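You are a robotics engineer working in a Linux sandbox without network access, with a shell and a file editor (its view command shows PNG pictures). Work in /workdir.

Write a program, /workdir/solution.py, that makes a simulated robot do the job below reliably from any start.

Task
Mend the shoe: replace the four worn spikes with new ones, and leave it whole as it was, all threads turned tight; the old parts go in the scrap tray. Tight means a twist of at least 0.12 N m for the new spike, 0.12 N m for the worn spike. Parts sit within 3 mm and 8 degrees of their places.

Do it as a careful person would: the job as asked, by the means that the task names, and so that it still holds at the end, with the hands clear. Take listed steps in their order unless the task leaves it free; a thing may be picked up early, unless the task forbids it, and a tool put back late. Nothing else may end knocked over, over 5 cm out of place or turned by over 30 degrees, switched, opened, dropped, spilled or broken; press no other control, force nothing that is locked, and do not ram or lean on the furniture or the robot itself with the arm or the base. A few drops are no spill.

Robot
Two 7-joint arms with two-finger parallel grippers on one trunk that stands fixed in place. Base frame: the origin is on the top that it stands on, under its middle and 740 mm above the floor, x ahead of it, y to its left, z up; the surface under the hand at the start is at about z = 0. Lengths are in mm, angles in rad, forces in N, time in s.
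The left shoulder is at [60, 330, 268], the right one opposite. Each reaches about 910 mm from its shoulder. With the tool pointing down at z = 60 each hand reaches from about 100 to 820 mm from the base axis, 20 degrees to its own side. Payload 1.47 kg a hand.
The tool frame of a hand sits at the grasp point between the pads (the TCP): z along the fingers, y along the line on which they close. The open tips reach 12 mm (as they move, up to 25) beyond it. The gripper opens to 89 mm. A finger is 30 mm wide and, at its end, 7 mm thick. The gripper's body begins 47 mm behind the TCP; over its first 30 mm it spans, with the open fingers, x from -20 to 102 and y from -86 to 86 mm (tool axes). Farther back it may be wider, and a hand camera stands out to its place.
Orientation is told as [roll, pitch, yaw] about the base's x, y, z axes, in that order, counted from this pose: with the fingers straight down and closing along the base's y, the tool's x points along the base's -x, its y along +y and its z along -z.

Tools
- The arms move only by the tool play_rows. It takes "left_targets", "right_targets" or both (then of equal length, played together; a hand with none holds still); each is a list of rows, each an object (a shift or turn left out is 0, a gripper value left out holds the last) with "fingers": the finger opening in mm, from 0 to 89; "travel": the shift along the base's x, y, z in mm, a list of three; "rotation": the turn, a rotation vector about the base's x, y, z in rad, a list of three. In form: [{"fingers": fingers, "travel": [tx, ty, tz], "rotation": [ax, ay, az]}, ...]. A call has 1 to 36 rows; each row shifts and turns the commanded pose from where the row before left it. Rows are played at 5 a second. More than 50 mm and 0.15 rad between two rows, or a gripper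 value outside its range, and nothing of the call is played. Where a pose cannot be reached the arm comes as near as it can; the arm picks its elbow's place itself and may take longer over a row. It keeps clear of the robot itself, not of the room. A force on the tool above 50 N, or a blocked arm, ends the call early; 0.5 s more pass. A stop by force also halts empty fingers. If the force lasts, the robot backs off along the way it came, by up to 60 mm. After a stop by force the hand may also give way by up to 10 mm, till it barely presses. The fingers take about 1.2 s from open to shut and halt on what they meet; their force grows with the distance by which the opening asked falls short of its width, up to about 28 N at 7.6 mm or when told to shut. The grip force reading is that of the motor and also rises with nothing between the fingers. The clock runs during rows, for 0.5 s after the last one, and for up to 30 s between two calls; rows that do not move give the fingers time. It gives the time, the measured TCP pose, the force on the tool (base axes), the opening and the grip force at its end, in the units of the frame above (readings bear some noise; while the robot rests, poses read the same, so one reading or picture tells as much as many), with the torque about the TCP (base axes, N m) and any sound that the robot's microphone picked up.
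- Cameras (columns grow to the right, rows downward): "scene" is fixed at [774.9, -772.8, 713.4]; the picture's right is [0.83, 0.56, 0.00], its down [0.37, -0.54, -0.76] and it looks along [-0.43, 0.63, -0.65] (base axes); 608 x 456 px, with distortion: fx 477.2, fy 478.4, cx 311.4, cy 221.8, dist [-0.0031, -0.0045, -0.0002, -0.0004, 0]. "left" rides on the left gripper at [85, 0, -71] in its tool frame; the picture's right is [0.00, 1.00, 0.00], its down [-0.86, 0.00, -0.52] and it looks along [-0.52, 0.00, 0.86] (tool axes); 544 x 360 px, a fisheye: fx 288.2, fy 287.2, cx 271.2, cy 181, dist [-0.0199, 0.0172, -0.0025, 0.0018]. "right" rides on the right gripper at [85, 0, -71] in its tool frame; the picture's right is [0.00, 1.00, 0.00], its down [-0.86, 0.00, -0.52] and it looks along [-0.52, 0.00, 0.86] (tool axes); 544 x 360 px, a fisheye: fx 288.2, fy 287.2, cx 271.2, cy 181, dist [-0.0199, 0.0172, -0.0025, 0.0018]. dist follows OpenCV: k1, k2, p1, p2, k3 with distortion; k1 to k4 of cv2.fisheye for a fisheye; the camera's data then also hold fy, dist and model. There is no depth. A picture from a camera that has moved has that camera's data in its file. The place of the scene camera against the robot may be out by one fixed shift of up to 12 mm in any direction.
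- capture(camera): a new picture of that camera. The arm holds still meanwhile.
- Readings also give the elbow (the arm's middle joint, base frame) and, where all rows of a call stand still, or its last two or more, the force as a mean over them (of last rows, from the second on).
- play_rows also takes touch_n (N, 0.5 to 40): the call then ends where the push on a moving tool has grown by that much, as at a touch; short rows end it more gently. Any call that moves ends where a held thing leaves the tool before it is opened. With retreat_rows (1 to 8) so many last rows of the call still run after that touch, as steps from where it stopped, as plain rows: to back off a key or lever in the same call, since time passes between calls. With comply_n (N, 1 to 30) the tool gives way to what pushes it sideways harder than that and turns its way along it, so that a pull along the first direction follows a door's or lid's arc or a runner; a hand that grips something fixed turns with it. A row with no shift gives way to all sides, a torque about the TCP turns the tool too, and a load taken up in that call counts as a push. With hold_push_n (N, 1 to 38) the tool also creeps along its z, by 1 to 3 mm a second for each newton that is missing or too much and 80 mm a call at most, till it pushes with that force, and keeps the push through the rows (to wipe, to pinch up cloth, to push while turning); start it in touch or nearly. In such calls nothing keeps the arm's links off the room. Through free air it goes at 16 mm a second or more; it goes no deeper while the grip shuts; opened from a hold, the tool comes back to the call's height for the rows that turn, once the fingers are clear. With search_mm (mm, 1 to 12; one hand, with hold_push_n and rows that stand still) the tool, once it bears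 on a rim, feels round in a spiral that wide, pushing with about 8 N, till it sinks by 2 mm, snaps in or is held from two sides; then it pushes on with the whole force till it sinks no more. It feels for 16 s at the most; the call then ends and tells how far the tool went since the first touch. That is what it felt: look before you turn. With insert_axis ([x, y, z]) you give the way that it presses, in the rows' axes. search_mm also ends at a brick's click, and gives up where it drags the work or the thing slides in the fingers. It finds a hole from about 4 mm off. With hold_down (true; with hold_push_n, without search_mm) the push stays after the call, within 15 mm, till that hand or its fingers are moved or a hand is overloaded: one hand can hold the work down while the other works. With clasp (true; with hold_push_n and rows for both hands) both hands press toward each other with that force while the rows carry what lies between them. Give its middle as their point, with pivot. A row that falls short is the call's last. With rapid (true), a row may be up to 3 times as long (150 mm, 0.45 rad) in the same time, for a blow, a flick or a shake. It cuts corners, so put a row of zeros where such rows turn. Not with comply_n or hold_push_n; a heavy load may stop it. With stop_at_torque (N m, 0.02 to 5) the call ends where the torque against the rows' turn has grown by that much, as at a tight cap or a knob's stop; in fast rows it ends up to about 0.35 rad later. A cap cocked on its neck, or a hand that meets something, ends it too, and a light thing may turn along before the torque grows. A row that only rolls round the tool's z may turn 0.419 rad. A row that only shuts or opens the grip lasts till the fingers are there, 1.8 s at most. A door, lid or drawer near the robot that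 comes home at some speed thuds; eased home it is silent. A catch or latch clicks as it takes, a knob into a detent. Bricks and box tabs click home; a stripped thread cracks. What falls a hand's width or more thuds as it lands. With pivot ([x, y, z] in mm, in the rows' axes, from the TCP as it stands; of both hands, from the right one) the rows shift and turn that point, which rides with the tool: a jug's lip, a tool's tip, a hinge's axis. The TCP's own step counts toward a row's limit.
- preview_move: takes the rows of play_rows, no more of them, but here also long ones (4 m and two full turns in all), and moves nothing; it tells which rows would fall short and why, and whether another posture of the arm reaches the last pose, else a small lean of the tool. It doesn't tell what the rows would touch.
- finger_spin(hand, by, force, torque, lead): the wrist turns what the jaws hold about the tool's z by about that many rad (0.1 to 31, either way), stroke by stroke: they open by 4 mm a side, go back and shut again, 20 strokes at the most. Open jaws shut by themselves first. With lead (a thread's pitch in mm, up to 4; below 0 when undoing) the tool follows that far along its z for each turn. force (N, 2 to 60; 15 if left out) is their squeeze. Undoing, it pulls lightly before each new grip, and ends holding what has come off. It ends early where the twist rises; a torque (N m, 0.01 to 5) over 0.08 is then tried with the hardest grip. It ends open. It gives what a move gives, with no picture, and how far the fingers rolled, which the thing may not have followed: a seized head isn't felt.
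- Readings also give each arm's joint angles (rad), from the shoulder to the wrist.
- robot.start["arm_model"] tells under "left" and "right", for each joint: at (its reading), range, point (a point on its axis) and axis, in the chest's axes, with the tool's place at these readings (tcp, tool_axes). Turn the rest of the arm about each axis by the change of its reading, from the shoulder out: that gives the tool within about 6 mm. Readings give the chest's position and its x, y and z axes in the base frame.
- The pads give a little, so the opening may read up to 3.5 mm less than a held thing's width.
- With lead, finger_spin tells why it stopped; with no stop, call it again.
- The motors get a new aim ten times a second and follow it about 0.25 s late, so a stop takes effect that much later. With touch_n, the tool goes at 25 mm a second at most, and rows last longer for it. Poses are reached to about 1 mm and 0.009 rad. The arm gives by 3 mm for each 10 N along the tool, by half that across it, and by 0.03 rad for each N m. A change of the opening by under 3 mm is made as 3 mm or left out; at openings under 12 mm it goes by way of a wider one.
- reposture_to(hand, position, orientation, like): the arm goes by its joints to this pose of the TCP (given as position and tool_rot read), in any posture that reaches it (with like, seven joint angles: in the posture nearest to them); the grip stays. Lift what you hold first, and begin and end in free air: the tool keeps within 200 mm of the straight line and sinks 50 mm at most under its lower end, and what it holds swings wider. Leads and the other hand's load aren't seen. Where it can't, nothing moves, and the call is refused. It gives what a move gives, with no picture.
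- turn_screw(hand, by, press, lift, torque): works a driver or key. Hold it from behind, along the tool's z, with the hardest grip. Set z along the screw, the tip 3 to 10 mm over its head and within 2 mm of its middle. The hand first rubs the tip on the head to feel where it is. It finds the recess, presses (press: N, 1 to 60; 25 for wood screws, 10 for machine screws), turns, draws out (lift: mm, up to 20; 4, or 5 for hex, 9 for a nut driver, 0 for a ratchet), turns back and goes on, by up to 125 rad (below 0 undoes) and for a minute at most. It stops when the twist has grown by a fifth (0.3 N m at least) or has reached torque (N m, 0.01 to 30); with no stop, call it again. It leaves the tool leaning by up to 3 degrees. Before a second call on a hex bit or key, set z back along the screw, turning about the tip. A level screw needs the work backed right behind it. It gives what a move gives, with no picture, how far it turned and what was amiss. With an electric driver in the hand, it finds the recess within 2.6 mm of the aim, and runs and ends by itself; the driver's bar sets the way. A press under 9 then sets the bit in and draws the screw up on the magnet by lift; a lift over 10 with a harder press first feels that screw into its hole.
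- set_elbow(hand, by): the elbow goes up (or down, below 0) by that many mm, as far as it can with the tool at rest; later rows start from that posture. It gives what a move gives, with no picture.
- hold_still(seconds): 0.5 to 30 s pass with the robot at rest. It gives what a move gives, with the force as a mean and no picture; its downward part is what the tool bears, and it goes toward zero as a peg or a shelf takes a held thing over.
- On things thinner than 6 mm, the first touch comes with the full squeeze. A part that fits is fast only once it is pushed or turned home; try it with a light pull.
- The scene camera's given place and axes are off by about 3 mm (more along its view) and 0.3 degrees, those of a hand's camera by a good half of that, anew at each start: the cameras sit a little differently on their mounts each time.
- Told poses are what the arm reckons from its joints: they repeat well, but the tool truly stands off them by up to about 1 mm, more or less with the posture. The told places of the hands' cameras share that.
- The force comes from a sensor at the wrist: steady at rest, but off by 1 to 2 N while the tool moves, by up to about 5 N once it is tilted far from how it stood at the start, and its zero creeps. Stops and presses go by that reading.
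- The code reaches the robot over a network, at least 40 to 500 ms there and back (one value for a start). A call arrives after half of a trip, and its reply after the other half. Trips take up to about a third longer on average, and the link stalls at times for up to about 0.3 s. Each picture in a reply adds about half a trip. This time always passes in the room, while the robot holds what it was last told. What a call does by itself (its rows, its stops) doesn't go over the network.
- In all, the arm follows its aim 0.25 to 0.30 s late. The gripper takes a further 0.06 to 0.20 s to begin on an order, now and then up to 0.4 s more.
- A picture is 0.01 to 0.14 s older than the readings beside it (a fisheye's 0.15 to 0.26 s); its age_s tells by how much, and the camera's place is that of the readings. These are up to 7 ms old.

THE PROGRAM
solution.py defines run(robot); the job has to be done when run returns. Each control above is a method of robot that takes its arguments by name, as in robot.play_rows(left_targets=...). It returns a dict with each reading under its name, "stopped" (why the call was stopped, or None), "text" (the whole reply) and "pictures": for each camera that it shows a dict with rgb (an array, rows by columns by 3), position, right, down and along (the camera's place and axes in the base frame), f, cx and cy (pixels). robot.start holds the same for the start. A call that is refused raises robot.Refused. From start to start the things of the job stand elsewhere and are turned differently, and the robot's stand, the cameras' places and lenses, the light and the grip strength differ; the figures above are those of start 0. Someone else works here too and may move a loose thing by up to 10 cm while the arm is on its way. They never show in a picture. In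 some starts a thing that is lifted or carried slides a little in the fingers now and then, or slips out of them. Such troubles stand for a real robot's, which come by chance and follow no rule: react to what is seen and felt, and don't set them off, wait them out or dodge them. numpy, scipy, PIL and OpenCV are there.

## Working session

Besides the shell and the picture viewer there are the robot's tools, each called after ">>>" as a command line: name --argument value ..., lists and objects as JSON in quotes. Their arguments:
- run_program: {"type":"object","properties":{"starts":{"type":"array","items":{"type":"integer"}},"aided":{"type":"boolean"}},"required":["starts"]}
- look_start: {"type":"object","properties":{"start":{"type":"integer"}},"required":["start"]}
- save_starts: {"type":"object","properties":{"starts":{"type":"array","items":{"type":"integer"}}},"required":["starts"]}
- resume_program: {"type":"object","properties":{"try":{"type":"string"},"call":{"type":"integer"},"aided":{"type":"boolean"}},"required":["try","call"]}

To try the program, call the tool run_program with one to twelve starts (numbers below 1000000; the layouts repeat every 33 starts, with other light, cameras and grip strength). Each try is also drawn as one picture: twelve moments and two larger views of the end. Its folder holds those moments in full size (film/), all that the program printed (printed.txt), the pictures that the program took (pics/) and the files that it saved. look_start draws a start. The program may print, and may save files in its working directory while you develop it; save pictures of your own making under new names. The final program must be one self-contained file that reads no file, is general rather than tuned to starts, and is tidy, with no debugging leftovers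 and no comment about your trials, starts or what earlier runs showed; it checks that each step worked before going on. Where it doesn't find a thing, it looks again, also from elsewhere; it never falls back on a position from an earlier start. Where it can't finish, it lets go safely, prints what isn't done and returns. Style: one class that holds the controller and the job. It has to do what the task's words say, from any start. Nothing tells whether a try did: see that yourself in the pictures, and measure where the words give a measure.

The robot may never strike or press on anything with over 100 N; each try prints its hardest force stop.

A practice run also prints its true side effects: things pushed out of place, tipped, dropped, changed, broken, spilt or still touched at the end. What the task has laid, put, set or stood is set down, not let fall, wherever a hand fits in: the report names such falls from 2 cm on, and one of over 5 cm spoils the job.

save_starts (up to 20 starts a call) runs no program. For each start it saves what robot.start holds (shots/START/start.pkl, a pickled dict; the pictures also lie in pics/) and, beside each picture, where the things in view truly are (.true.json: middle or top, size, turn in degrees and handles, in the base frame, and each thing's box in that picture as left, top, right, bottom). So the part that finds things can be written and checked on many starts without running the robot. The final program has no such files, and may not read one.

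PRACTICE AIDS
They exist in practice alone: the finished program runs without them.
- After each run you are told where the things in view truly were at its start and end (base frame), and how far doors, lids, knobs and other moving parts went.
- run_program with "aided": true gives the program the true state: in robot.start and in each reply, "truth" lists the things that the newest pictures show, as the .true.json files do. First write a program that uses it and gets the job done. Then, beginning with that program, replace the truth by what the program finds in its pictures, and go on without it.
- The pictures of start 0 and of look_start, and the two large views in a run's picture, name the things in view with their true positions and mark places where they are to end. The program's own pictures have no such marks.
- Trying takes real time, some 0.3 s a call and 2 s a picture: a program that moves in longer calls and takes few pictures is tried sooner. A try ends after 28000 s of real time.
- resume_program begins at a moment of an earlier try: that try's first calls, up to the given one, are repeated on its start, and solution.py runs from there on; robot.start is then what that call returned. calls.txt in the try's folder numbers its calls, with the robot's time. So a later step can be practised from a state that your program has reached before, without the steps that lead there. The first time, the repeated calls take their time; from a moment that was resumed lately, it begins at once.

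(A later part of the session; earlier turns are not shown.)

```bash
cd /workdir; cat src/e_job.py
```

```text
    # ------------------------------------------------------------------------------------------ handling

    def fetch(self, kind, hands):
        """Find a loose spike and pick it up."""
        self.search(lambda: self.loose[kind], f"a loose {kind} spike")
        here = self.tool()[:3, 3] if self.last_place is None else self.last_place
        misses = lambda point: sum(distance(point, place) < 30 for place in self.missed)
        near = min(self.loose[kind], key=lambda point: 400 * misses(point) + 600 * (self.floors(point)[0] == TRAY_FLOOR)
                   + 10 * point[2] + distance(point, here))
        self.missed.append(near)
        views = [self.look_at(near, hands={hand: price / 2 for hand, price in hands.items()})]
        spike = self.locate(kind, near, views)
        while len(views) < 3 and (spike.misfit > 0.13 or len(views) < 2 and tilt(spike.pose) > 0.2):
            views.append(self.look_at(spike.pose[:3, 3], unlike=views))
            spike = self.locate(kind, spike.pose[:3, 3], views)
        for _ in range(3):
            if spike.misfit > 0.35:
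                self.forget(kind, spike.pose[:3, 3])
                raise RuntimeError("what lies there doesn't look like a spike")
            self.target = spike.pose[:3, 3]
            plans = self.plan(grips(kind, spike.pose, spike.floor), hands)
            if not plans or misses(near) % 3 == 0:
                return self.shove(kind, spike)
            plan = self.go(plans)
            self.move(self.backed(plan.pose, HOVER))
            views = views[-2:] + [self.look()]
            before, spike = spike.pose, self.locate(kind, spike.pose[:3, 3], views)
            grip = shifted(plan.pose, spike.pose[:3, 3] - before[:3, 3])
            agreed = distance(spike.pose[:3, 3], before[:3, 3]) < 6 and distance(spike.pose[:3, 2], before[:3, 2]) < 0.3
            if agreed and spike.misfit < 0.35 and self.hand_spare(grip[None])[0] > -8:
                self.pick_up(kind, spike.pose, grip)
                self.missed.pop()
                return
            self.withdraw()
        raise RuntimeError("the views of the spike don't agree")

    def forget(self, kind, place):
        self.loose[kind] = [point for point in self.loose[kind] if distance(point, place) > 10]

    def pick_up(self, kind, spike, grip):
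        self.move(self.backed(grip, 20), exact=True)
        if self.feel_toward(grip, 1.5, 5) and distance(self.tool()[:3, 3], grip[:3, 3]) > 1.5:
            raise RuntimeError("a finger met something beside the spike")
        self.shut()
        inside = np.linalg.inv(self.tool()) @ spike
        inside[1, 3] = 0
        self.held, self.last_place = Record(kind=kind, inside=inside), None
        self.forget(kind, spike[:3, 3])
        self.withdraw()
        if kind == "new":
            self.look_in_hand()

    def ways_out(self, spike):
        """Shifts by which a spike can slide, for each of 24 directions, priced by the room to grip it afterwards."""
        centre, solids = spike.pose[:3, 3], self.solids()
        kerbs = solids[(solids[:, 7] > spike.floor + 1) & (solids[:, 6] < spike.floor + 15)]
        standing = pose_at((*centre[:2], spike.floor + STEM_END))
        poses = np.array([grip.pose for grip in grips("new", standing, spike.floor)])
        ways = [[] for _ in range(24)]
        for side, length in product(range(24), (20, 35, 50)):
            way = length * direction(side * np.pi / 12)
            track = np.linspace(centre, centre + way, 10)
            clear = np.min([outline_distance(track, kerb) for kerb in kerbs], axis=0)
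            if (clear.min() > min(clear[0], SPIKE_RADIUS) - 3 and self.on_bench(track[-1], 40)
                    and spike.floor in self.floors(track[-1])):
                share = np.clip(self.hand_spare(shifted(poses, way)) / 10 + 0.2, 0, 1).mean()
                ways[side].append((way, -2 * np.log(share + 0.001)))
        return ways

    def plan_shove(self, spike):
        ways = self.ways_out(spike)
        stands = stands_behind(np.append(spike.pose[:2, 3], spike.floor))
        self.model_fingers(0)
        spare = self.hand_spare(np.array([stand.pose for stand in stands]))
        options = [Record(pose=shifted(stand.pose, 14 * UP), way=way, price=stand.price + price + abs(skew),
                          then=[shifted(stand.pose, share * way) for share in (0, 1 / 3, 2 / 3, 1)])
                   for stand, room in zip(stands, spare) if room >= 0
                   for skew in (0, 1, -1) for way, price in ways[(stand.side + skew) % 24]]
        options = sorted(options, key=lambda option: option.price)[:20000]
        if options:
            spare = self.hand_spare(np.array([option.then[-1] for option in options]))
            options = [option for option, room in zip(options, spare) if room >= 0]
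        plans = self.plan(options, self.free_hands())
        self.model_fingers(OPEN)
        return plans

    def shove(self, kind, spike):
        """Where the open fingers have no room: bring the shut ones down behind a spike and push it into the open."""
        plan = self.go(self.plan_shove(spike))
        entry, centre = self.tool(), spike.pose[:3, 3]
        self.play([{"fingers": 0}])
        self.model_fingers(0)
        self.move(plan.pose, exact=True)
        self.feel_toward(plan.then[0], 9)
        self.play(self.rows_to(shifted(self.tool(), plan.way), 3), touch_n=12)
        self.forget(kind, centre)
        self.last_place = centre + plan.way / 2
        self.loose[kind].append(self.last_place)
        for pose in (shifted(self.tool(), 12 * UP), plan.pose, entry):
            self.move(pose)
        self.release()

    def plan_put_down(self, spots, floor):
        """Plans to set the held spike down, from 20 mm above, at one of the spots, each a point with its price."""
        options = []
        for price, pitch, height in put_downs(self.held.kind, self.held.inside)[:6]:
            for yaw in np.arange(12) * np.pi / 6:
                tool = tool_pose((0, 0, floor + height), yaw, pitch)
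                ahead = (tool @ self.held.inside)[:3, 3]
                for spot, extra in spots:
                    down = shifted(tool, (spot - ahead) * (1, 1, 0))
                    options.append(Record(pose=shifted(down, 20 * UP), then=[down], price=price + extra))
        spare = self.hand_spare(np.array([option.then[0] for option in options]))
        return self.plan([option for option, room in zip(options, spare) if room >= 0], {self.hand: 0})

    def put_down(self, plan, leeway=9):
        """Lower the held spike till it touches, at most leeway above the floor; let go, and draw back."""
        self.move(plan.pose)
        if not self.feel_toward(shifted(plan.then[0], -18 * UP), 21):
            raise RuntimeError("the spike met no floor")
        if self.tool()[2, 3] > plan.then[0][2, 3] + leeway:
            raise RuntimeError("something is in the way of the spike")
        self.last_place = (self.tool() @ self.held.inside)[:3, 3]
        if self.held.kind == "new":
            self.loose["new"].append(self.last_place)
        elif TRAY_FLOOR in self.floors(self.last_place):
            self.scrapped.append(carry(np.linalg.inv(self.boxes["tray"]), self.last_place))
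        self.release()
        self.move(plan.pose)
        self.withdraw()

    def set_aside(self, takers=HANDS):
        """Set the held spike on an open part of the bench, as upright as can be, to be gripped anew."""
        spots = carry(self.shoe, [(x, y, 0) for x in range(-500, 450, 35) for y in range(-300, 400, 35)])
        far = lambda solids: np.min([outline_distance(spots, solid) for solid in solids], axis=0)
        tall = np.concatenate([placed([*SHOE, *KEEP_OUT], self.shoe), STAND,
                               [(*arm.shoulder[:2], 0, 0, 0, 90, 0, 0) for arm in self.arms.values()]])
        room = np.min([far(tall) - 100, 2 * (far(self.solids()) - 50), -far(placed(BENCH, self.shoe)) - 90], axis=0)
        stretch = lambda hand: np.abs(distance(spots[:, :2], self.arms[hand].shoulder[:2]) - 420)
        stretch = np.maximum(stretch(self.hand), np.min([stretch(hand) for hand in takers], axis=0))
        prices = crowding(room / 4) + (stretch / 170) ** 2 + distance(spots, self.tool()[:3, 3]) / 400
        best = [index for index in np.argsort(prices) if room[index] > 0][:10]
        self.put_down(self.go(self.plan_put_down([(spots[index], prices[index]) for index in best], 0)))

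    def scrap(self):
        """Lay the held worn spike in the tray."""
        for _ in range(4):
            self.search(lambda: self.boxes["tray"] is not None, "the scrap tray")
            tray = self.boxes["tray"]
            spots = [np.array([x, y, 0]) for x in range(-54, 55, 18) for y in range(-32, 33, 16)]
            nearest = lambda spot: min([distance(spot[:2], other[:2]) for other in self.scrapped], default=99)
            spots = [(carry(tray, spot), max(0, 45 - nearest(spot)) / 4) for spot in spots]
            plans = self.plan_put_down(spots, TRAY_FLOOR)
            if not plans:
                self.set_aside([hand for hand in HANDS if hand != self.hand])
                raise RuntimeError("this hand can't get into the tray")
            plan = self.go(plans)
            self.look()
            now = self.boxes["tray"]
            if now is not None and distance(now[:3, 3], tray[:3, 3]) < 12 and self.hand_spare(plan.then[0][None])[0] > -4:
                self.put_down(plan, 14)
                self.look()
                return
        raise RuntimeError("the tray doesn't stay where it was seen")

    # ------------------------------------------------------------------------------------------ screwing

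    def plan_at_socket(self, socket, sense, hands):
        """Plans to turn a spike in a socket: sense 1 undoes, -1 does up. Short strokes are the last resort."""
        place = self.socket_at(socket, SEATED + TIP - 0.5)
        poses = np.array([tool_pose(place, yaw) for yaw in np.arange(24) * np.pi / 12])

        def plans(sweep):
            angles = np.linspace(0, sweep, 8)[1:]
            stroke = [rolled(poses, angle) for angle in angles] + [shifted(rolled(poses, angle), 15 * UP) for angle in angles[::-1]]
            return self.plan([Record(pose=pose, then=then, sweep=sweep, price=0)
                              for pose, then in zip(poses, np.swapaxes(stroke, 0, 1))], hands)

        return plans(sense * STROKE) or plans(sense * STROKE / 2)

    def over_socket(self, socket, plan, height):
        """The plan's pose, brought over the socket as it was last seen."""
        return shifted(plan.pose, self.socket_at(socket, height) - plan.pose[:3, 3])

    def roll_back(self, pose):
        """Turn the tool back to where a stroke begins."""
        angle = wrapped(heading(pose) - heading(self.tool()))
        if abs(angle) > 0.1:
            self.twist(angle, 0.3)

    def straddle(self, socket, plan):
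        """Lower the open fingers round a spike till they touch the sole; returns the pose in which to grip it."""
        self.move(self.over_socket(socket, plan, SOLE + TIP + 12), exact=True)
        touched = self.feel_toward(self.over_socket(socket, plan, SOLE + TIP - 7), 7.5)
        height = self.tool()[2, 3]
        if not touched or height > SOLE + TIP + 2.5:
            raise RuntimeError("the fingers didn't come down on the sole")
        return self.over_socket(socket, plan, height + 3.5)

    def grip_at(self, home):
        self.roll_back(home)
        if distance(self.tool()[:3, 3], home[:3, 3]) > 1:
            self.move(home, exact=True)
        self.shut()

    def leave_socket(self, plan):
        """Lift the tool clear, and draw it back turned as it came."""
        self.move(shifted(self.tool(), 12 * UP))
        self.roll_back(plan.pose)
        self.withdraw()

    def lifts_off(self):
        """Pull lightly; tells whether the gripped spike came along. If not, the pull is eased again."""
        height = self.tool()[2, 3]
        self.play([{"travel": [0, 0, 1.3]}] * 3)
        if self.tool()[2, 3] - height > 2.2 and self.readings[self.hand + "_grip_width"] > 17:
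            return True
        self.play([{"travel": [0, 0, -3.9]}, {"fingers": OPEN}])
        return False

    def unscrew(self, socket, kind):
        plan = self.go(self.plan_at_socket(socket, 1, dict.fromkeys(self.able[socket], 0)))
        self.look()
        home = self.straddle(socket, plan)
        for _ in range(int(7 * np.pi / plan.sweep)):
            self.grip_at(home)
            self.twist(plan.sweep, 0.2)
            if self.lifts_off():
                self.state[socket] = "empty"
                self.held = Record(kind=kind, inside=pose_at((0, 0, TIP - BITE - 1), (np.pi, 0, 0)))
                return self.leave_socket(plan)
        raise RuntimeError("the spike doesn't come out")

    def insert(self, socket):
        """Start the held new spike in its thread, or set it down for a better grip."""
        if self.hand not in self.able[socket] or not upright_in(self.held.inside):
            return self.set_aside(self.able[socket])
        plan = self.go(self.plan_at_socket(socket, -1, {self.hand: 0}))
        for _ in range(3):
            self.move(self.over_socket(socket, plan, SOLE + self.held.inside[2, 3] + STEM_END + 14))
            self.look_in_hand()
            if not upright_in(self.held.inside):
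                break
            if self.start_thread(socket, plan):
                self.state[socket], self.turned[socket] = "started", -plan.sweep
                return self.tighten(socket, plan)
            self.move(shifted(self.tool(), 10 * UP))
            self.roll_back(plan.pose)
        self.withdraw()
        self.set_aside(self.able[socket])
        raise RuntimeError("the new spike didn't start in its thread")

    def start_thread(self, socket, plan):
        """Feel the stem into the socket and turn it under a light push; lets go if it then holds against a pull."""
        stem = carry(plan.pose @ self.held.inside, -STEM_END * UP)
        mouth = shifted(plan.pose, self.socket_at(socket, SOLE) - stem)
        self.move(shifted(mouth, 8 * UP), exact=True)
        if not self.feel_toward(shifted(mouth, -8 * UP), 11):
            return False
        self.play([{}] * 2, hold_push_n=8, search_mm=5)
        pivot = (self.socket_at(socket) - self.tool()[:3, 3]) * (1, 1, 0)
        self.play([{"travel": [0, 0, -1.5]}])
        self.twist(plan.sweep, 0.14, pivot=(pivot * (np.linalg.norm(pivot) > 1.5)).tolist())
        self.play([{"travel": [0, 0, 1.0]}])
        return not self.lifts_off()

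    def tighten(self, socket, plan=None):
        """Screw a started spike home: briskly till it is snug, then with a new grip slowly up to the full twist."""
        if plan is None:
            plan = self.go(self.plan_at_socket(socket, -1, dict.fromkeys(self.able[socket], 0)))
            self.look()
        else:
            self.move(shifted(self.tool(), 5 * UP))
            self.roll_back(plan.pose)
        home, snug, tight = self.straddle(socket, plan), False, False
        while not tight and self.turned[socket] < 7 * np.pi:
            self.grip_at(home)
            begun = heading(self.tool())
            if snug:
                tight, snug = self.twist(-0.9, 0.03, stop_at_torque=TIGHT), False
            else:
                snug = self.twist(plan.sweep, 0.14, stop_at_torque=SNUG)
            self.turned[socket] += wrapped(begun - heading(self.tool()))
            self.release()
        self.state[socket] = "tight" if tight and self.turned[socket] > LEAST_TURN else "amiss"
        self.leave_socket(plan)
        if self.state[socket] == "amiss":
            raise RuntimeError("the new spike jams early" if tight else "the new spike turns and doesn't get tight")

    # ------------------------------------------------------------------------------------------- the job

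    def find_shoe(self):
        """Place the shoe by the pattern of its spikes; if it is hidden, turn the hands' cameras round."""
        views = [read_picture(camera, picture, np.eye(4)) for camera, picture in self.robot.start["pictures"].items()]
        for self.hand in HANDS * 4:
            score, shoe = max((match_sole(view) for view in views), key=lambda match: match[0])
            if score > 5.5:
                self.shoe = shoe
                for view in views:
                    self.study(view)
                return
            arm = self.arms[self.hand]
            self.play([{"rotation": [0, 0, -np.copysign(0.2, arm.axes[6, 2] * arm.at[6])]}] * 5)
            views = [self.capture(self.hand), self.capture("scene")]
        raise RuntimeError("the shoe is nowhere to be seen")

    def inspect_sole(self, hands, least):
        """Look at the sole from several sides, till a spike has been seen in each socket that should hold one."""
        self.seen, views = {}, []
        filled = [socket for socket in range(len(SOCKETS)) if self.state.get(socket) != "empty"]
        while len(views) < 6:
            unseen = [socket for socket in filled if socket not in self.seen]
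            if len(views) >= least and not unseen:
                break
            middle = np.mean([self.socket_at(socket) for socket in unseen or filled], axis=0)
            views.append(self.look_at(middle, unlike=views, ranges=(230, 280), hands=hands))

    def prepare(self):
        if self.shoe is None:
            self.find_shoe()
        for self.hand in HANDS:
            self.release()
            self.park()
        for socket in range(len(SOCKETS)):
            self.able[socket] = [hand for hand in HANDS
                                 if self.plan_at_socket(socket, 1, {hand: 0}) and self.plan_at_socket(socket, -1, {hand: 0})]
        lead = max(HANDS, key=lambda hand: (sum(hand in hands for hands in self.able.values()),
                                            -abs(distance(self.socket_at(3)[:2], self.arms[hand].shoulder[:2]) - 430)))
        self.inspect_sole({lead: 0}, 3)
        if len(self.seen) < len(SOCKETS):
            raise RuntimeError("some of the shoe's spikes can't be made out")
        self.state = {socket: "worn" if kind == "worn" else "sound" for socket, kind in sorted(self.seen.items())}
        self.worn = [socket for socket, state in self.state.items() if state == "worn"]

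    def strays(self):
        """How many worn spikes are out of the shoe, and neither in the hand nor known to be in the tray."""
        out = sum(self.state[socket] != "worn" for socket in self.worn)
        return max(0, out - len(self.scrapped) - bool(self.held and self.held.kind == "worn"))

    def recover_stray(self):
        self.search(lambda: self.loose["worn"] or not self.strays(), "a worn spike")
        if self.strays():
            self.fetch("worn", self.free_hands())

    def check(self):
        """Look over the tray and the sole, and take the hand clear."""
        if self.boxes["tray"] is not None:
            self.look_at(self.boxes["tray"][:3, 3], ranges=(270, 340))
        self.inspect_sole(self.free_hands(), 1)
        self.park()
        self.checked = True

    def steps(self):
        """What can be done now, most urgent first: (name, action, how often it may be tried)."""
        sockets = lambda wanted: [socket for socket, state in self.state.items() if state == wanted]
        if not self.state:
            yield "getting ready", self.prepare, 3
        elif self.held and self.held.kind == "worn":
            yield f"laying worn spike {len(self.scrapped) + 1} in the tray", self.scrap, 8
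        elif self.held:
            for socket in sockets("empty"):
                yield f"starting a new spike in socket {socket + 1}", partial(self.insert, socket), 14
        else:
            for socket in sockets("started"):
                yield f"tightening the spike in socket {socket + 1}", partial(self.tighten, socket), 4
            for socket in sockets("amiss"):
                yield f"taking the new spike out of socket {socket + 1}", partial(self.unscrew, socket, "new"), 3
            if self.strays():
                yield f"finding worn spike {len(self.scrapped) + 1}", self.recover_stray, 6
            for socket in sockets("empty"):
                hands = {hand: 2.5 * (hand not in self.able[socket]) for hand in HANDS}
                yield f"fetching a new spike for socket {socket + 1}", partial(self.fetch, "new", hands), 16
            for socket in sockets("worn"):
                yield f"unscrewing the worn spike in socket {socket + 1}", partial(self.unscrew, socket, "worn"), 4
        if self.held:
            yield "setting the spike down", self.set_aside, 6
        elif self.state and not self.checked:
            yield "checking the work", self.check, 4

    def attempt(self, name, action):
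        print(f"{name.capitalize()}.")
        self.variety = min(0.05 + 0.6 * self.failures[name] + 0.2 * max(0, self.tries[name] - 3), 2)
        self.tries[name] += 1
        self.checked = False
        try:
            action()
        except (RuntimeError, self.robot.Refused) as trouble:
            print(f"  That failed: {trouble}.")
            self.failures[name] += 1
            self.back_off()
        self.target = None

    def back_off(self):
        """After a failure: let go of what is fast, draw back, and see how things stand."""
        for _ in range(2 if self.shoe is not None else 0):
            try:
                if not self.held:
                    self.release()
                self.withdraw()
                self.look("scene")
                self.look()
                return
            except (RuntimeError, self.robot.Refused) as trouble:
                print(f"  While backing off: {trouble}.")

    def report(self):
        left = [f"socket {socket + 1} is {state}" for socket, state in self.state.items() if state not in ("tight", "sound")]
        left += [f"no new spike is seen in socket {socket + 1}" for socket, state in self.state.items()
                 if state == "tight" and self.seen.get(socket) != "new"]
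        left += [f"{self.strays()} worn spike(s) not seen in the tray"] if self.strays() else []
        left += [] if self.state else ["the shoe was not inspected"]
        print("Not done: " + "; ".join(left) + "." if left else
              f"Done: {len(self.worn)} spikes replaced and tight, the worn ones are in the tray.")

    def work(self):
        while step := next((step for step in self.steps() if self.tries[step[0]] < step[2]), None):
            self.attempt(*step[:2])
        self.report()


def run(robot):
    Cobbler(robot).work()
```

```bash
cd /workdir; sed -n 20,135p src/c_class.py; cat src/dev.py; cat edit.py; cat build.sh; cat lg.sh
```

```text
        self.state = {}             # socket -> "sound", "worn", "empty", "started", "amiss" or "tight"
        self.worn = []              # the sockets that held worn spikes
        self.able = {}              # socket -> the hands that can work on it
        self.boxes = {"tray": None, "block": None}
        self.box_error = {}         # how far each of these two may be off
        self.loose = {"new": [], "worn": []}
        self.scrapped = []          # where worn spikes lie, in the tray's frame
        self.target = None          # where the spike lies that the hand is after
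        self.last_place = None      # where a spike last left the hand
        self.turned = Counter()     # socket -> how far its new spike has been screwed in
        self.tries, self.failures = Counter(), Counter()  # by the step's name
        self.checked = False        # whether the work has been looked over since the last step
        self.missed = []            # places where a spike was not got
        self.variety = 0.05         # scatter on the prices, so that a step that failed is tried another way

    # ------------------------------------------------------------------------------------------ the room

    def joints(self, hand):
        return np.array(self.readings[hand + "_joint angles"])

    def tool(self, hand=None):
        hand = hand or self.hand
        turn = Rotation.from_euler("xyz", self.readings[hand + "_tool_rot"]).as_rotvec()
        return pose_at(self.readings[hand + "_position"], turn) @ FINGERS_DOWN

    def socket_at(self, socket, height=SEATED):
        return carry(self.shoe, (*SOCKETS[socket], height))

    def box_solid(self, kind, top=None):
        length, width, height = TRAY_SIZE if kind == "tray" else BLOCK_SIZE
        if self.boxes[kind] is None:
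            return np.empty((0, 8))
        return placed([(0, 0, 0, length / 2, width / 2, 0, 0, top or height)], self.boxes[kind])

    def solids(self):
        """All that the arms have to stay off, but for the bench, the mast and each other."""
        solids = [STAND, [(*arm.shoulder[:2], 0, 0, 0, 64, 0, 14) for arm in self.arms.values()],
                  placed([*SHOE, *FOOT_PLATE, *KEEP_OUT], self.shoe), self.box_solid("block"),
                  placed([(x, y, 0, 0, 0, SPIKE_RADIUS, SOLE, SEATED + 7) for x, y in SOCKETS], self.shoe),
                  self.box_solid("tray", TRAY_FLOOR)]
        if self.boxes["tray"] is not None:
            length, width, height = TRAY_SIZE[0] / 2 - 3, TRAY_SIZE[1] / 2 - 3, TRAY_SIZE[2]
            walls = [wall for side in (1, -1) for wall in ((side * length, 0, 0, 0, width, 4, 0, height),
                                                           (0, side * width, 0, length, 0, 4, 0, height))]
            solids.append(placed(walls, self.boxes["tray"]))
        solids += [[(x, y, 0, 0, 0, SPIKE_RADIUS, 0, round(z) + 8)] for x, y, z in self.loose["new"]
                   if self.target is None or distance(self.target, (x, y, z)) > 15]
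        return np.concatenate(solids)

    def floors(self, point):
        """The heights at which a thing can rest at this spot, from the top down."""
        under = np.concatenate([placed([*SHOE, *FOOT_PLATE], self.shoe), self.box_solid("block"),
                                self.box_solid("tray", TRAY_FLOOR)])
        return sorted({0.0} | {solid[7] for solid in under if outline_distance(point, solid) < 0}, reverse=True)

    def on_bench(self, points, border=0):
        return outline_distance(points, placed(BENCH, self.shoe)[0]) < -border

    def model_fingers(self, opening):
        self.hand_balls = hand_balls(opening)
        for arm in self.arms.values():
            arm.centres[arm.link == 7, :3] = carry(arm.tool, self.hand_balls[:, :3])

    def balls(self, hand, joints):
        arm = self.arms[hand]
        return np.c_[ball_centres(arm, joints[None])[0], arm.radius]

    def other_arm(self, hand):
        """The mast, and the other arm as it will stand while this hand works."""
        other = HANDS[hand == "left"]
        joints = self.parking.get(other) if other == self.hand else None
        return np.concatenate([MAST, self.balls(other, self.joints(other) if joints is None else joints)])

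    def spare(self, centres, radius, margin, robot_balls, travelling):
        """The least room that rows of balls have beyond their margins; on the way, margins are wider."""
        room = np.minimum(solid_distance(centres, self.solids()), centres[..., 2] - 28 * travelling) - radius
        own = ball_distance(centres, robot_balls) - radius
        if travelling:
            return np.minimum(room - np.maximum(margin, 12), own - 37).min(-1)
        return np.minimum((room - margin) * np.where(margin < 4, 6, 1), own - 17).min(-1)

    def hand_spare(self, poses, travelling=False):
        centres = self.hand_balls[:, :3] @ poses[:, :3, :3].swapaxes(1, 2) + poses[:, None, :3, 3]
        posts = [self.balls(hand, self.joints(hand))[self.arms[hand].link == 0] for hand in HANDS]
        return self.spare(centres, self.hand_balls[:, 3], self.hand_balls[:, 4], np.concatenate([MAST, *posts]), travelling)

    def arm_spare(self, hand, joints, travelling=False):
        """Room to spare in rows of postures: from the room, the robot itself and the joints' ends."""
        arm = self.arms[hand]
        centres = ball_centres(arm, joints).astype(np.float32)
        some, (a, b) = arm.link >= 2, arm.pairs
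        return np.min([
            self.spare(centres[:, some], arm.radius[some], arm.margin[some], self.other_arm(hand), travelling),
            (distance(centres[:, a], centres[:, b]) - arm.radius[a] - arm.radius[b] - 16).min(1),
            120 * (np.minimum(joints - arm.limits[0], arm.limits[1] - joints).min(1) - 0.12),
            60 * (elbow_rise(arm, joints) + 0.1),
            950 - centres[..., 2].max(1)], axis=0)

    def link_room(self, joints):
        """How far the working arm's links, whose touch the wrist can't feel, are from all else."""
        arm = self.arms[self.hand]
        some = (arm.link >= 2) & (arm.link <= 6)
        centres = ball_centres(arm, joints)[:, some]
        room = np.min([solid_distance(centres, self.solids()), centres[..., 2],
                       ball_distance(centres, self.other_arm(self.hand)) - 3], axis=0)
        return (room - arm.radius[some]).min(1)

    # ------------------------------------------------------------------------------------------ planning

    def plan(self, options, hands, approach=True):
        """Postures for the options, cheapest first; hands maps hands to prices.

        An option has a tool pose and a price, and may list the poses that the tool then goes through.
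        With approach, the tool has to come to its pose out of free air, along the fingers or from above.
        """
        if not options:


# ---- development wrapper ----
import pickle, traceback, inspect
np.set_printoptions(precision=2, suppress=True, linewidth=200)
LOG = open("log.txt", "w")
def log(*a): print(*a, file=LOG, flush=True)

class Tap:
    def __init__(s, robot):
        s.robot, s.start, s.Refused, s.n, s.pics = robot, robot.start, robot.Refused, 0, 0
        s.f = open("replies.pkl", "wb"); pickle.dump(dict(robot.start), s.f); s.truth = robot.start.get("truth"); s.time = 0
    def __getattr__(s, name):
        def call(**kw):
            s.n += 1
            who = ">".join([f.function for f in inspect.stack(0)[1:6] if f.function not in ("play", "attempt", "work", "wrapped_")][::-1][-3:])
            try:
                o = getattr(s.robot, name)(**kw)
            except s.Refused as e:
                log(s.n, who, name, "REFUSED", e); pickle.dump(("refused", str(e), kw), s.f); s.f.flush(); raise
            pickle.dump((name, kw, dict(o)), s.f); s.f.flush()
            if name == "capture":
                s.truth = o.get("truth"); log(s.n, who, "capture", kw["camera"]); return o
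            h = kw.get("hand") or ("left" if "left_targets" in kw else "right")
            rows = kw.get(h + "_targets")
            what = "" if rows is None else "%dx%s" % (len(rows), {k: np.round(v, 2).tolist() for k, v in rows[0].items() if np.any(np.abs(v) > 0.004) or k == "fingers"})
            extra = [l for l in o["text"].split("\n") if l and not l.startswith(("left_", "right_", "chest", "time", "right joints", "left joints", "truth"))]
            s.time = o["time"]
            log(s.n, who, h[0], what, {k: v for k, v in kw.items() if k not in ("hand", "position", "orientation", "like", h + "_targets")} or "",
                "t", o["time"], "p", o[h + "_position"], "r", o[h + "_tool_rot"], "F", o[h + "_force"], "Tz", o[h + "_torque"][2], "w", o[h + "_grip_width"],
                ("q %s" % o[h + "_joint angles"]) if rows is None else "", [e[:160] for e in extra] or "")
            return o
        return call

def near_truth(c, name, p):
    T = [t for t in (c.robot.truth or []) if t["name"] == name] if not isinstance(c.robot.truth, dict) else [t for t in c.robot.truth["things"] if t["name"] == name]
    if not T: return ""
    t = min(T, key=lambda t: distance(t["centre"], p))
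    return "truth %s tilt %s err %s" % (t["centre"], t.get("tilt"), np.array(p) - t["centre"])

def after(name, fn):
    old = getattr(Cobbler, name)
    def wrapped_(c, *a, **k):
        r = old(c, *a, **k); fn(c, r, *a); return r
    setattr(Cobbler, name, wrapped_)

after("study", lambda c, r, v: log("   shoe", c.shoe[:2, 3], "%.2f" % np.degrees(heading(c.shoe)), "".join((c.seen.get(k) or "-")[0] for k in range(8)), len(c.sightings),
      "tray", None if c.boxes["tray"] is None else (c.boxes["tray"][:2, 3], round(np.degrees(heading(c.boxes["tray"])))), "block", None if c.boxes["block"] is None else c.boxes["block"][:2, 3],
      "new", [p.round().tolist() for p in c.loose["new"]], "worn", [p.round().tolist() for p in c.loose["worn"]], "scr", len(c.scrapped)))
after("locate", lambda c, r, kind, near, views: log("   locate", len(views), r.pose[:3, 3], "tilt %.0f misfit %.3f floor %s" % (np.degrees(tilt(r.pose)), r.misfit, r.floor), near_truth(c, kind + " spike", r.pose[:3, 3])))
after("look_in_hand", lambda c, r: log("   inside", c.held.inside[:3, 3], "axis", c.held.inside[:3, 2], near_truth(c, "new spike", (c.tool() @ c.held.inside)[:3, 3])))
_attempt = Cobbler.attempt
def attempt(c, name, action):
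    log("==", name); n = c.failures[name]; _attempt(c, name, action)
    if c.failures[name] > n: log("== FAILED")
Cobbler.attempt = attempt
_print = print
def print(*a, **k):
    if k: return _print(*a, **k)
    _print(*a, file=LOG, flush=True)
    if not str(a[0]).endswith(tuple("%d." % i for i in range(9)) + ("tray.", "ready.", "sole.")) or str(a[0]).startswith(("Done", "Not", " ")): _print(*a)

def run(robot):
    tap = Tap(robot)
    try:
        Cobbler(tap).work()
    except Exception:
        traceback.print_exc(); log(traceback.format_exc())
    _print("sim time", tap.time, "calls", tap.n, "cpu %.0f" % time.process_time())
import re
def sub(f,a,b,n=1):
    f='src/'+f+'.py'; s=open(f).read(); assert s.count(a)>=1,(f,a); open(f,'w').write(s.replace(a,b) if n==0 else s.replace(a,b,n))
def method(f,name,new):
    f='src/'+f+'.py'; s=open(f).read(); m=re.search(r'    def %s\(self.*?\n(?=\n    def |\n    # ---|\n\ndef |\Z)'%name,s,re.S); assert m,name
    open(f,'w').write(s[:m.start()]+new.strip('\n')+'\n'+s[m.end():])
A,B,C,D,E='a_geometry','b_vision','c_class','d_looking','e_job'
cd /workdir; cat src/a_geometry.py src/b_vision.py src/c_class.py src/d_looking.py src/e_job.py > main.py
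if [ "$1" = dev ]; then cat main.py src/dev.py > solution.py; else cp main.py solution.py; fi
# lg.sh run from to : compact log
sed -n "$2,$3p" runs/$1/log.txt | grep -v -E "^(Fetching|Starting|Laying|Unscrewing|Getting|Tight)" | sed -E 's/shoe .* new \[/new [/; s/ worn \[\] scr [0-9]//; s/travel><genexpr>>swing/sw/; s/look>capture capture/LOOK/; s/; the commanded pose.*//; s/\.0([],])/\1/g; s/ Tz [-0-9.]+//; s/stopped in row ([0-9]+) .... ?t? hand.: /STOP \1 /; s/the force on the tool changed by as much as was asked/touch/; s/ r \[[^]]*\]//' | cut -c1-${4:-210}
```

```bash
cd /workdir; cat src/b_vision.py
```

```text
# ------------------------------------------------------------------------------------------------ vision

def project(view, points):
    """Pixels (column, row) of points."""
    x, y, z = np.moveaxis((np.asarray(points, float) - view.pose[:3, 3]) @ view.pose[:3, :3], -1, 0)
    k = view.dist
    if view.fisheye:
        off = np.hypot(x, y) + 1e-9
        angle = np.arctan2(off, z)
        scale = angle * np.polyval([k[3], k[2], k[1], k[0], 1], angle ** 2) / off
    else:
        z = np.maximum(z, 1)
        scale = np.polyval([k[4], k[1], k[0], 1], np.minimum((x ** 2 + y ** 2) / z ** 2, 2)) / z
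    return np.stack([view.matrix[0, 2] + view.matrix[0, 0] * x * scale,
                     view.matrix[1, 2] + view.matrix[1, 1] * y * scale], -1)


def rays(view, pixels):
    undistort = cv2.fisheye.undistortPoints if view.fisheye else cv2.undistortPoints
    flat = undistort(np.array(pixels, float).reshape(-1, 1, 2), view.matrix, view.dist).reshape(-1, 2)
    return (unit(np.c_[flat, np.ones(len(flat))]) @ view.pose[:3, :3].T).reshape(*np.shape(pixels)[:-1], 3)


def at_height(view, pixels, height):
    """Where the pixels' rays come down to a height; very far away if they don't."""
    ways, origin = rays(view, pixels), view.pose[:3, 3]
    return origin + ways * ((height - origin[2]) / np.minimum(ways[..., 2:], -1e-3))


def in_frame(view, points, border):
    pixels = project(view, points)
    return np.all((pixels >= border) & (pixels < np.array(view.size) - border), axis=-1)


def coarse_pixels(view):
    return np.stack(np.meshgrid(*(np.arange(1.5, length, 4) for length in view.size)), -1)


def full_size(view, coarse):
    return cv2.resize(coarse.astype(np.float32), view.size, interpolation=cv2.INTER_LINEAR)


def read_picture(camera, picture, correction):
    """A view: the camera's data, and masks of the colours once the bench has been made grey."""
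    told = pose_at(picture["position"])
    told[:3, :3] = np.transpose([picture["right"], picture["down"], picture["along"]])
    matrix = np.array([[picture["f"], 0, picture["cx"]], [0, picture.get("fy", picture["f"]), picture["cy"]], [0, 0, 1]])
    fisheye = picture.get("model") == "fisheye"
    view = Record(camera=camera, told=told, pose=told @ correction, matrix=matrix, fisheye=fisheye,
                  dist=np.array(picture.get("dist", np.zeros(5)), float), size=picture["rgb"].shape[1::-1])
    image = cv2.GaussianBlur(picture["rgb"].astype(np.float32) / 255, (0, 0), 0.6)
    _, saturation, value = cv2.split(cv2.cvtColor(image, cv2.COLOR_RGB2HSV))
    nearby = distance(at_height(view, coarse_pixels(view), 0), (300, 0, 0)) < 700
    grey = (saturation < 0.3) & (value > 0.15) & (value < 0.9) & (full_size(view, nearby) > 0.5)
    if grey.sum() > 2000:
        image /= np.median(image[grey] / image[grey].mean(1, keepdims=True), axis=0)
    hue, saturation, value = cv2.split(cv2.cvtColor(image, cv2.COLOR_RGB2HSV))
    hue = (hue + 180) % 360 - 180
    by_light = partial(np.interp, value, (0.05, 0.1, 0.17, 0.3, 0.5))  # shadow makes colours deeper and redder
    leather = (hue > 19) & (saturation < 0.69) & (value < 0.58)
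    orange = ((hue > by_light((4, 6.5, 9, 10.5, 10.5))) & (hue < by_light((18, 19, 21, 23, 26))) & ~leather
              & (saturation > by_light((0.75, 0.68, 0.6, 0.56, 0.56))) & (value > 0.03))
    tan = (hue > 24) & (hue < 47) & (saturation > by_light((0.5, 0.43, 0.36, 0.28, 0.25))) & (value > 0.05) & ~orange
    red = (hue > -12) & (hue <= 10.5) & (saturation > 0.3) & (value > 0.1) & ~orange
    clean = lambda mask: cv2.medianBlur(mask.astype(np.uint8), 3) > 0
    view.masks = {"new": clean(orange), "worn": clean(tan), "block": clean(tan), "tray": clean(red)}
    return view


def blobs(view, mask, height):
    """The patches of a mask as (point at that height, area in square mm across the line of sight)."""
    _, _, stats, centres = cv2.connectedComponentsWithStats(mask.astype(np.uint8))
    kept = np.flatnonzero(stats[1:, cv2.CC_STAT_AREA] >= 12) + 1
    if not len(kept):
        return []
    centres = centres[kept]
    points, middle = at_height(view, centres, height), rays(view, centres)
    spread = np.linalg.norm(np.cross(rays(view, centres + (1, 0)) - middle, rays(view, centres + (0, 1)) - middle), axis=1)
    return list(zip(points, stats[kept, cv2.CC_STAT_AREA] * spread * distance(points, view.pose[:3, 3]) ** 2))


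def shape_of(kind):
    """Convex parts whose union is the thing's coloured body, and a spike's metal stem."""
    def drum(radius, bottom, top):
        return [(radius * np.cos(a), radius * np.sin(a), z) for a in np.arange(16) * np.pi / 8 for z in (bottom, top)]

    stem = []
    if kind in PRONG_TOP:
        prong = [(r, side * half, z) for side in (1, -1)
                 for z, half, radii in ((0, 3.4, (7.5, 12.2)), (PRONG_TOP[kind], 2.3, (9.2, 12.2))) for r in radii]
        parts = [drum(12, -2.5, 2.5)] + [carry(pose_at(turn=k * np.pi / 3 * UP), prong) for k in range(6)]
        stem = drum(3.5, -STEM_END, -2.5)
    else:
        half = np.array(TRAY_SIZE if kind == "tray" else BLOCK_SIZE) / 2
        parts = [[half * corner for corner in product((-1, -0.5, 0, 0.5, 1), (-1, -0.5, 0, 0.5, 1), (-1, 1))]]
    ends = np.cumsum([0] + [len(part) for part in parts])
    return Record(points=np.array([point for part in parts + [stem] for point in part]),
                  parts=[slice(a, b) for a, b in zip(ends, ends[1:])], stem=slice(ends[-1], None) if stem else None)


SHAPES = {kind: shape_of(kind) for kind in ("new", "worn", "tray", "block")}


def lowest_point(kind, pose):
    return carry(pose, SHAPES[kind].points)[:, 2].min()


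def cut_patch(view, kind, pose, known):
    """The part of a view round a thing, scaled to a handy size; known masks the pixels that count."""
    pixels = project(view, carry(pose, SHAPES[kind].points))
    pad = 0.3 * np.ptp(pixels, axis=0).max() + 3
    left, top = np.clip(pixels.min(0) - pad, 0, np.array(view.size) - 4).astype(int)
    right, bottom = np.clip(pixels.max(0) + pad, (left + 4, top + 4), view.size).astype(int)
    size = np.maximum(np.array([right - left, bottom - top]) * 64 // max(right - left, bottom - top, 40), 4)
    crop = lambda mask: cv2.resize(mask[top:bottom, left:right].astype(np.float32), size, interpolation=cv2.INTER_AREA)
    return Record(view=view, corner=np.array([left, top]), zoom=size / (right - left, bottom - top), size=size,
                  seen=crop(view.masks[kind]), known=crop(known) > 0.9)


def silhouette(patch, kind, pose, swell=1.0):
    shape, fine = SHAPES[kind], 4
    pixels = project(patch.view, carry(pose, shape.points * swell))
    pixels = np.clip(((pixels + 0.5 - patch.corner) * patch.zoom * fine - 0.5) * 8, -1e5, 1e5).astype(np.int32)
    canvas = np.zeros(patch.size[::-1] * fine, np.uint8)
    for part in shape.parts:
        cv2.fillConvexPoly(canvas, cv2.convexHull(pixels[part]), 255, shift=3)
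    if shape.stem and (patch.view.pose[:3, 3] - pose[:3, 3]) @ pose[:3, 2] < 0:
        cv2.fillConvexPoly(canvas, cv2.convexHull(pixels[shape.stem]), 0, shift=3)
    return cv2.resize(canvas, patch.size, interpolation=cv2.INTER_AREA).astype(np.float32) / 255


def fit_pose(patches, kind, guess, slack, axes=np.eye(3), rounds=8):
    """Move a thing till its silhouettes match; gives the pose and the share that still doesn't match.

    slack tells how far the guess may be off: along the three axes, about them, and about its own z.
    """
    slack = np.append(slack, 0.03)
    free, nudge = np.flatnonzero(slack), np.array([0.5 if kind in PRONG_TOP else 3] * 3 + [0.05] * 4 + [0.02])

    def drawn(change):
        pose = pose_at(turn=axes @ change[3:6]) @ guess @ pose_at(turn=change[6] * UP)
        pose[:3, 3] = guess[:3, 3] + axes @ change[:3]
        return pose, [silhouette(patch, kind, pose, 1 + change[7]) for patch in patches]

    def errors(change):
        misses = [cv2.GaussianBlur((image - patch.seen) * patch.known, (0, 0), 1.0).ravel()
                  for image, patch in zip(drawn(change)[1], patches)]
        return np.concatenate(misses + [0.7 * change[free] / slack[free]])

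    change = np.zeros(8)
    error = errors(change)
    for _ in range(rounds):
        slopes = np.transpose([(errors(change + nudge * (np.arange(8) == k)) - error) / nudge[k] for k in free])
        step = np.zeros(8)
        step[free] = np.linalg.solve(slopes.T @ slopes, -slopes.T @ error)
        trials = [(errors(change + share * step), change + share * step) for share in (2.5, 1, 0.4)]
        better, moved = min(trials, key=lambda trial: trial[0] @ trial[0])
        if better @ better > 0.995 * error @ error:
            break
        error, change = better, moved
    pose, images = drawn(change)
    wrong = sum((np.abs(image - patch.seen) * patch.known).sum() for image, patch in zip(images, patches))
    whole = sum((np.maximum(image, patch.seen) * patch.known).sum() for image, patch in zip(images, patches))
    return Record(pose=pose, misfit=(wrong + 5) / (whole + 5))


def best_fit(patches, kind, guesses, slack, axes=np.eye(3)):
    """Try every guess briefly and finish the most promising ones."""
    misfit = lambda fit: fit.misfit
    fits = sorted((fit_pose(patches, kind, guess, slack, axes, 3) for guess in guesses), key=misfit)
    return min((fit_pose(patches, kind, fit.pose, slack, axes) for fit in fits[:1 + len(fits) // 12]), key=misfit)


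def spun(pose, count=3):
    """A spike's pose with its prongs set in some different ways."""
    return [pose @ pose_at(turn=k * np.pi / 3 / count * UP) for k in range(count)]


def match_sole(view):
    """The shoe's pose that puts most of its sockets under spikes in this view, and their number."""
    found = [(point[:2], kind) for kind in PRONG_TOP for point, area in blobs(view, view.masks[kind], SEATED + 1)
             if 180 < area < 900 and distance(point, 0) < 1200]
    spots = np.array([point for point, _ in found])
    best = (0, None)
    for (a, kind), (b, _) in combinations(found, 2):
        for first, second in permutations(SOCKETS, 2) if kind == "new" else ():
            if abs(distance(a, b) - distance(first, second)) > 9:
                continue
            turn = np.arctan2(*(b - a)[::-1]) - np.arctan2(*(second - first)[::-1])
            pose = pose_at((*(a + b) / 2, 0), turn * UP) @ pose_at((*-(first + second) / 2, 0))
            misses = distance(carry(pose, np.c_[SOCKETS, np.zeros(8)])[:, None, :2], spots).min(1)
            score = np.maximum(0, 1 - (misses / 12) ** 2).sum()
            if score > best[0]:
                best = (score, pose)
    return best


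# ------------------------------------------------------------------------------------ gripping a spike

def upright_in(inside):
    """Whether a spike, posed in the tool frame, is held so that it can be screwed in."""
    return inside[2, 2] < -np.cos(0.14) and abs(inside[0, 3]) < 4 and inside[2, 3] > TIP - BITE - 3


def put_downs(kind, inside):
    """Ways to set a held spike on a floor, best first: (price, the tool's pitch, its height over the floor).

    The price grows with the fall and, for a new spike, with the number of grips that righting it will take.
    """
    righting = np.arctan2(inside[0, 2], -inside[2, 2])
    ways = []
    for pitch in np.append(PITCHES, np.clip(righting, PITCHES.min(), PITCHES.max())):
        tool = tool_pose((0, 0, 0), 0, pitch)
        spike = tool @ inside
        under_spike, under_pads = -lowest_point(kind, spike), TIP * np.cos(pitch) + 15 * abs(np.sin(pitch)) + 1.5
        price = 0.4 * abs(pitch) + 0.2 * max(0, under_pads - under_spike)
        if kind == "new":
            price += np.interp(np.degrees(tilt(spike)), (0, 12, 22, 55, 75, 104, 120), (0, 1, 3, 3.3, 6, 6.3, 10))
        ways.append((price, pitch, max(under_spike, under_pads)))
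    return sorted(ways)


def grips(kind, spike, floor):
    """Ways to take a spike by its rim, priced by what will be left to do with it."""
    lean = np.arctan2(spike[1, 2], spike[0, 2])
    level = abs(spike[2, 2]) > np.cos(0.2)
    skews = np.arange(-5, 7) * np.pi / 12 if tilt(spike) < TIPPED + 0.1 else (0, 0.25, -0.25)
    groups = [(0, np.arange(24) * np.pi / 12)] if level else [
        (min(5 * abs(skew), 1.5), [lean + side + skew]) for side in (0, np.pi) for skew in skews]
    options = []
    for (skew_price, yaws), pitch, aside in product(groups, PITCHES, (0, 6, -6)):
        tool = tool_pose((0, 0, 0), yaws[0], pitch)
        bite = BITE + 2 * (1 - (tool[:3, 2] @ spike[:3, 2]) ** 2) * (not level)
        if pitch:
            # Leant over, the pads' lower corner has to stay off the floor, so the spike sits near that corner.
            limit = (spike[2, 3] - floor - 2 - bite * np.cos(pitch)) / abs(np.sin(pitch)) - 15
            if limit < -12 or aside and np.sign(pitch) * aside > limit:
                continue
            aside = np.sign(pitch) * min(np.sign(pitch) * aside, limit)
        inside = np.linalg.inv(tool) @ spike
        inside[:3, 3] = (aside, 0, TIP - bite)
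        ready = kind == "new" and upright_in(inside)
        rest = 6 * (np.pi - tilt(inside)) if ready else 2 + put_downs(kind, inside)[0][0]
        for yaw in yaws:
            pose = tool_pose(spike[:3, 3], yaw, pitch) @ pose_at(-inside[:3, 3])
            options.append(Record(pose=pose, price=rest + skew_price + 0.6 * abs(pitch) + 0.04 * abs(aside)))
    return options


def stands_behind(spot):
    """Ways to stand the shut fingers just off the floor behind a spike, each facing it from one of 24 sides."""
    tip = np.array(list(product(np.linspace(-15, 15, 21), np.linspace(-7, 7, 11), np.linspace(TIP - 21, TIP, 15))))
    options = []
    for step, pitch, roll in product(range(24), PITCHES, (0, 0.25, -0.25, 0.5, -0.5)):
        tool = tool_pose((0, 0, 0), step * np.pi / 12, pitch, roll)
        points = carry(tool, tip)
        lowest = points[:, 2].min()
        for side in (step + 6, step + 18) if roll else range(step, step + 24, 6):
            ahead, across = direction(side * np.pi / 12), direction((side + 6) * np.pi / 12)
            toe, face, overhang = (points[points[:, 2] < lowest + height] for height in (2.5, 6, 11))
            front, middle = (toe @ ahead).max(), ((face @ across).max() + (face @ across).min()) / 2
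            price = 0.4 * abs(pitch) + abs(roll) + 0.04 * ((overhang @ ahead).max() - front)
            for gap, aside in product((2, 0), (0, 3, -3)):
                shift = spot - (front + SPIKE_RADIUS + gap) * ahead + (aside - middle) * across + (3 - lowest) * UP
                options.append(Record(pose=shifted(tool, shift), side=side, price=price + 0.3 * (2 - gap + abs(aside))))
    return options


def amended(record, **changes):
    return Record(**{**vars(record), **changes})


def crowding(spare):
    """The price of having only this much room to spare."""
    return 1.5 * np.exp(-np.maximum(spare, 0) / 12)


def joint_way(a, b):
    return np.linalg.norm((b - a) * (1, 1, 1, 1, 0.7, 0.7, 0.4), axis=-1)
```

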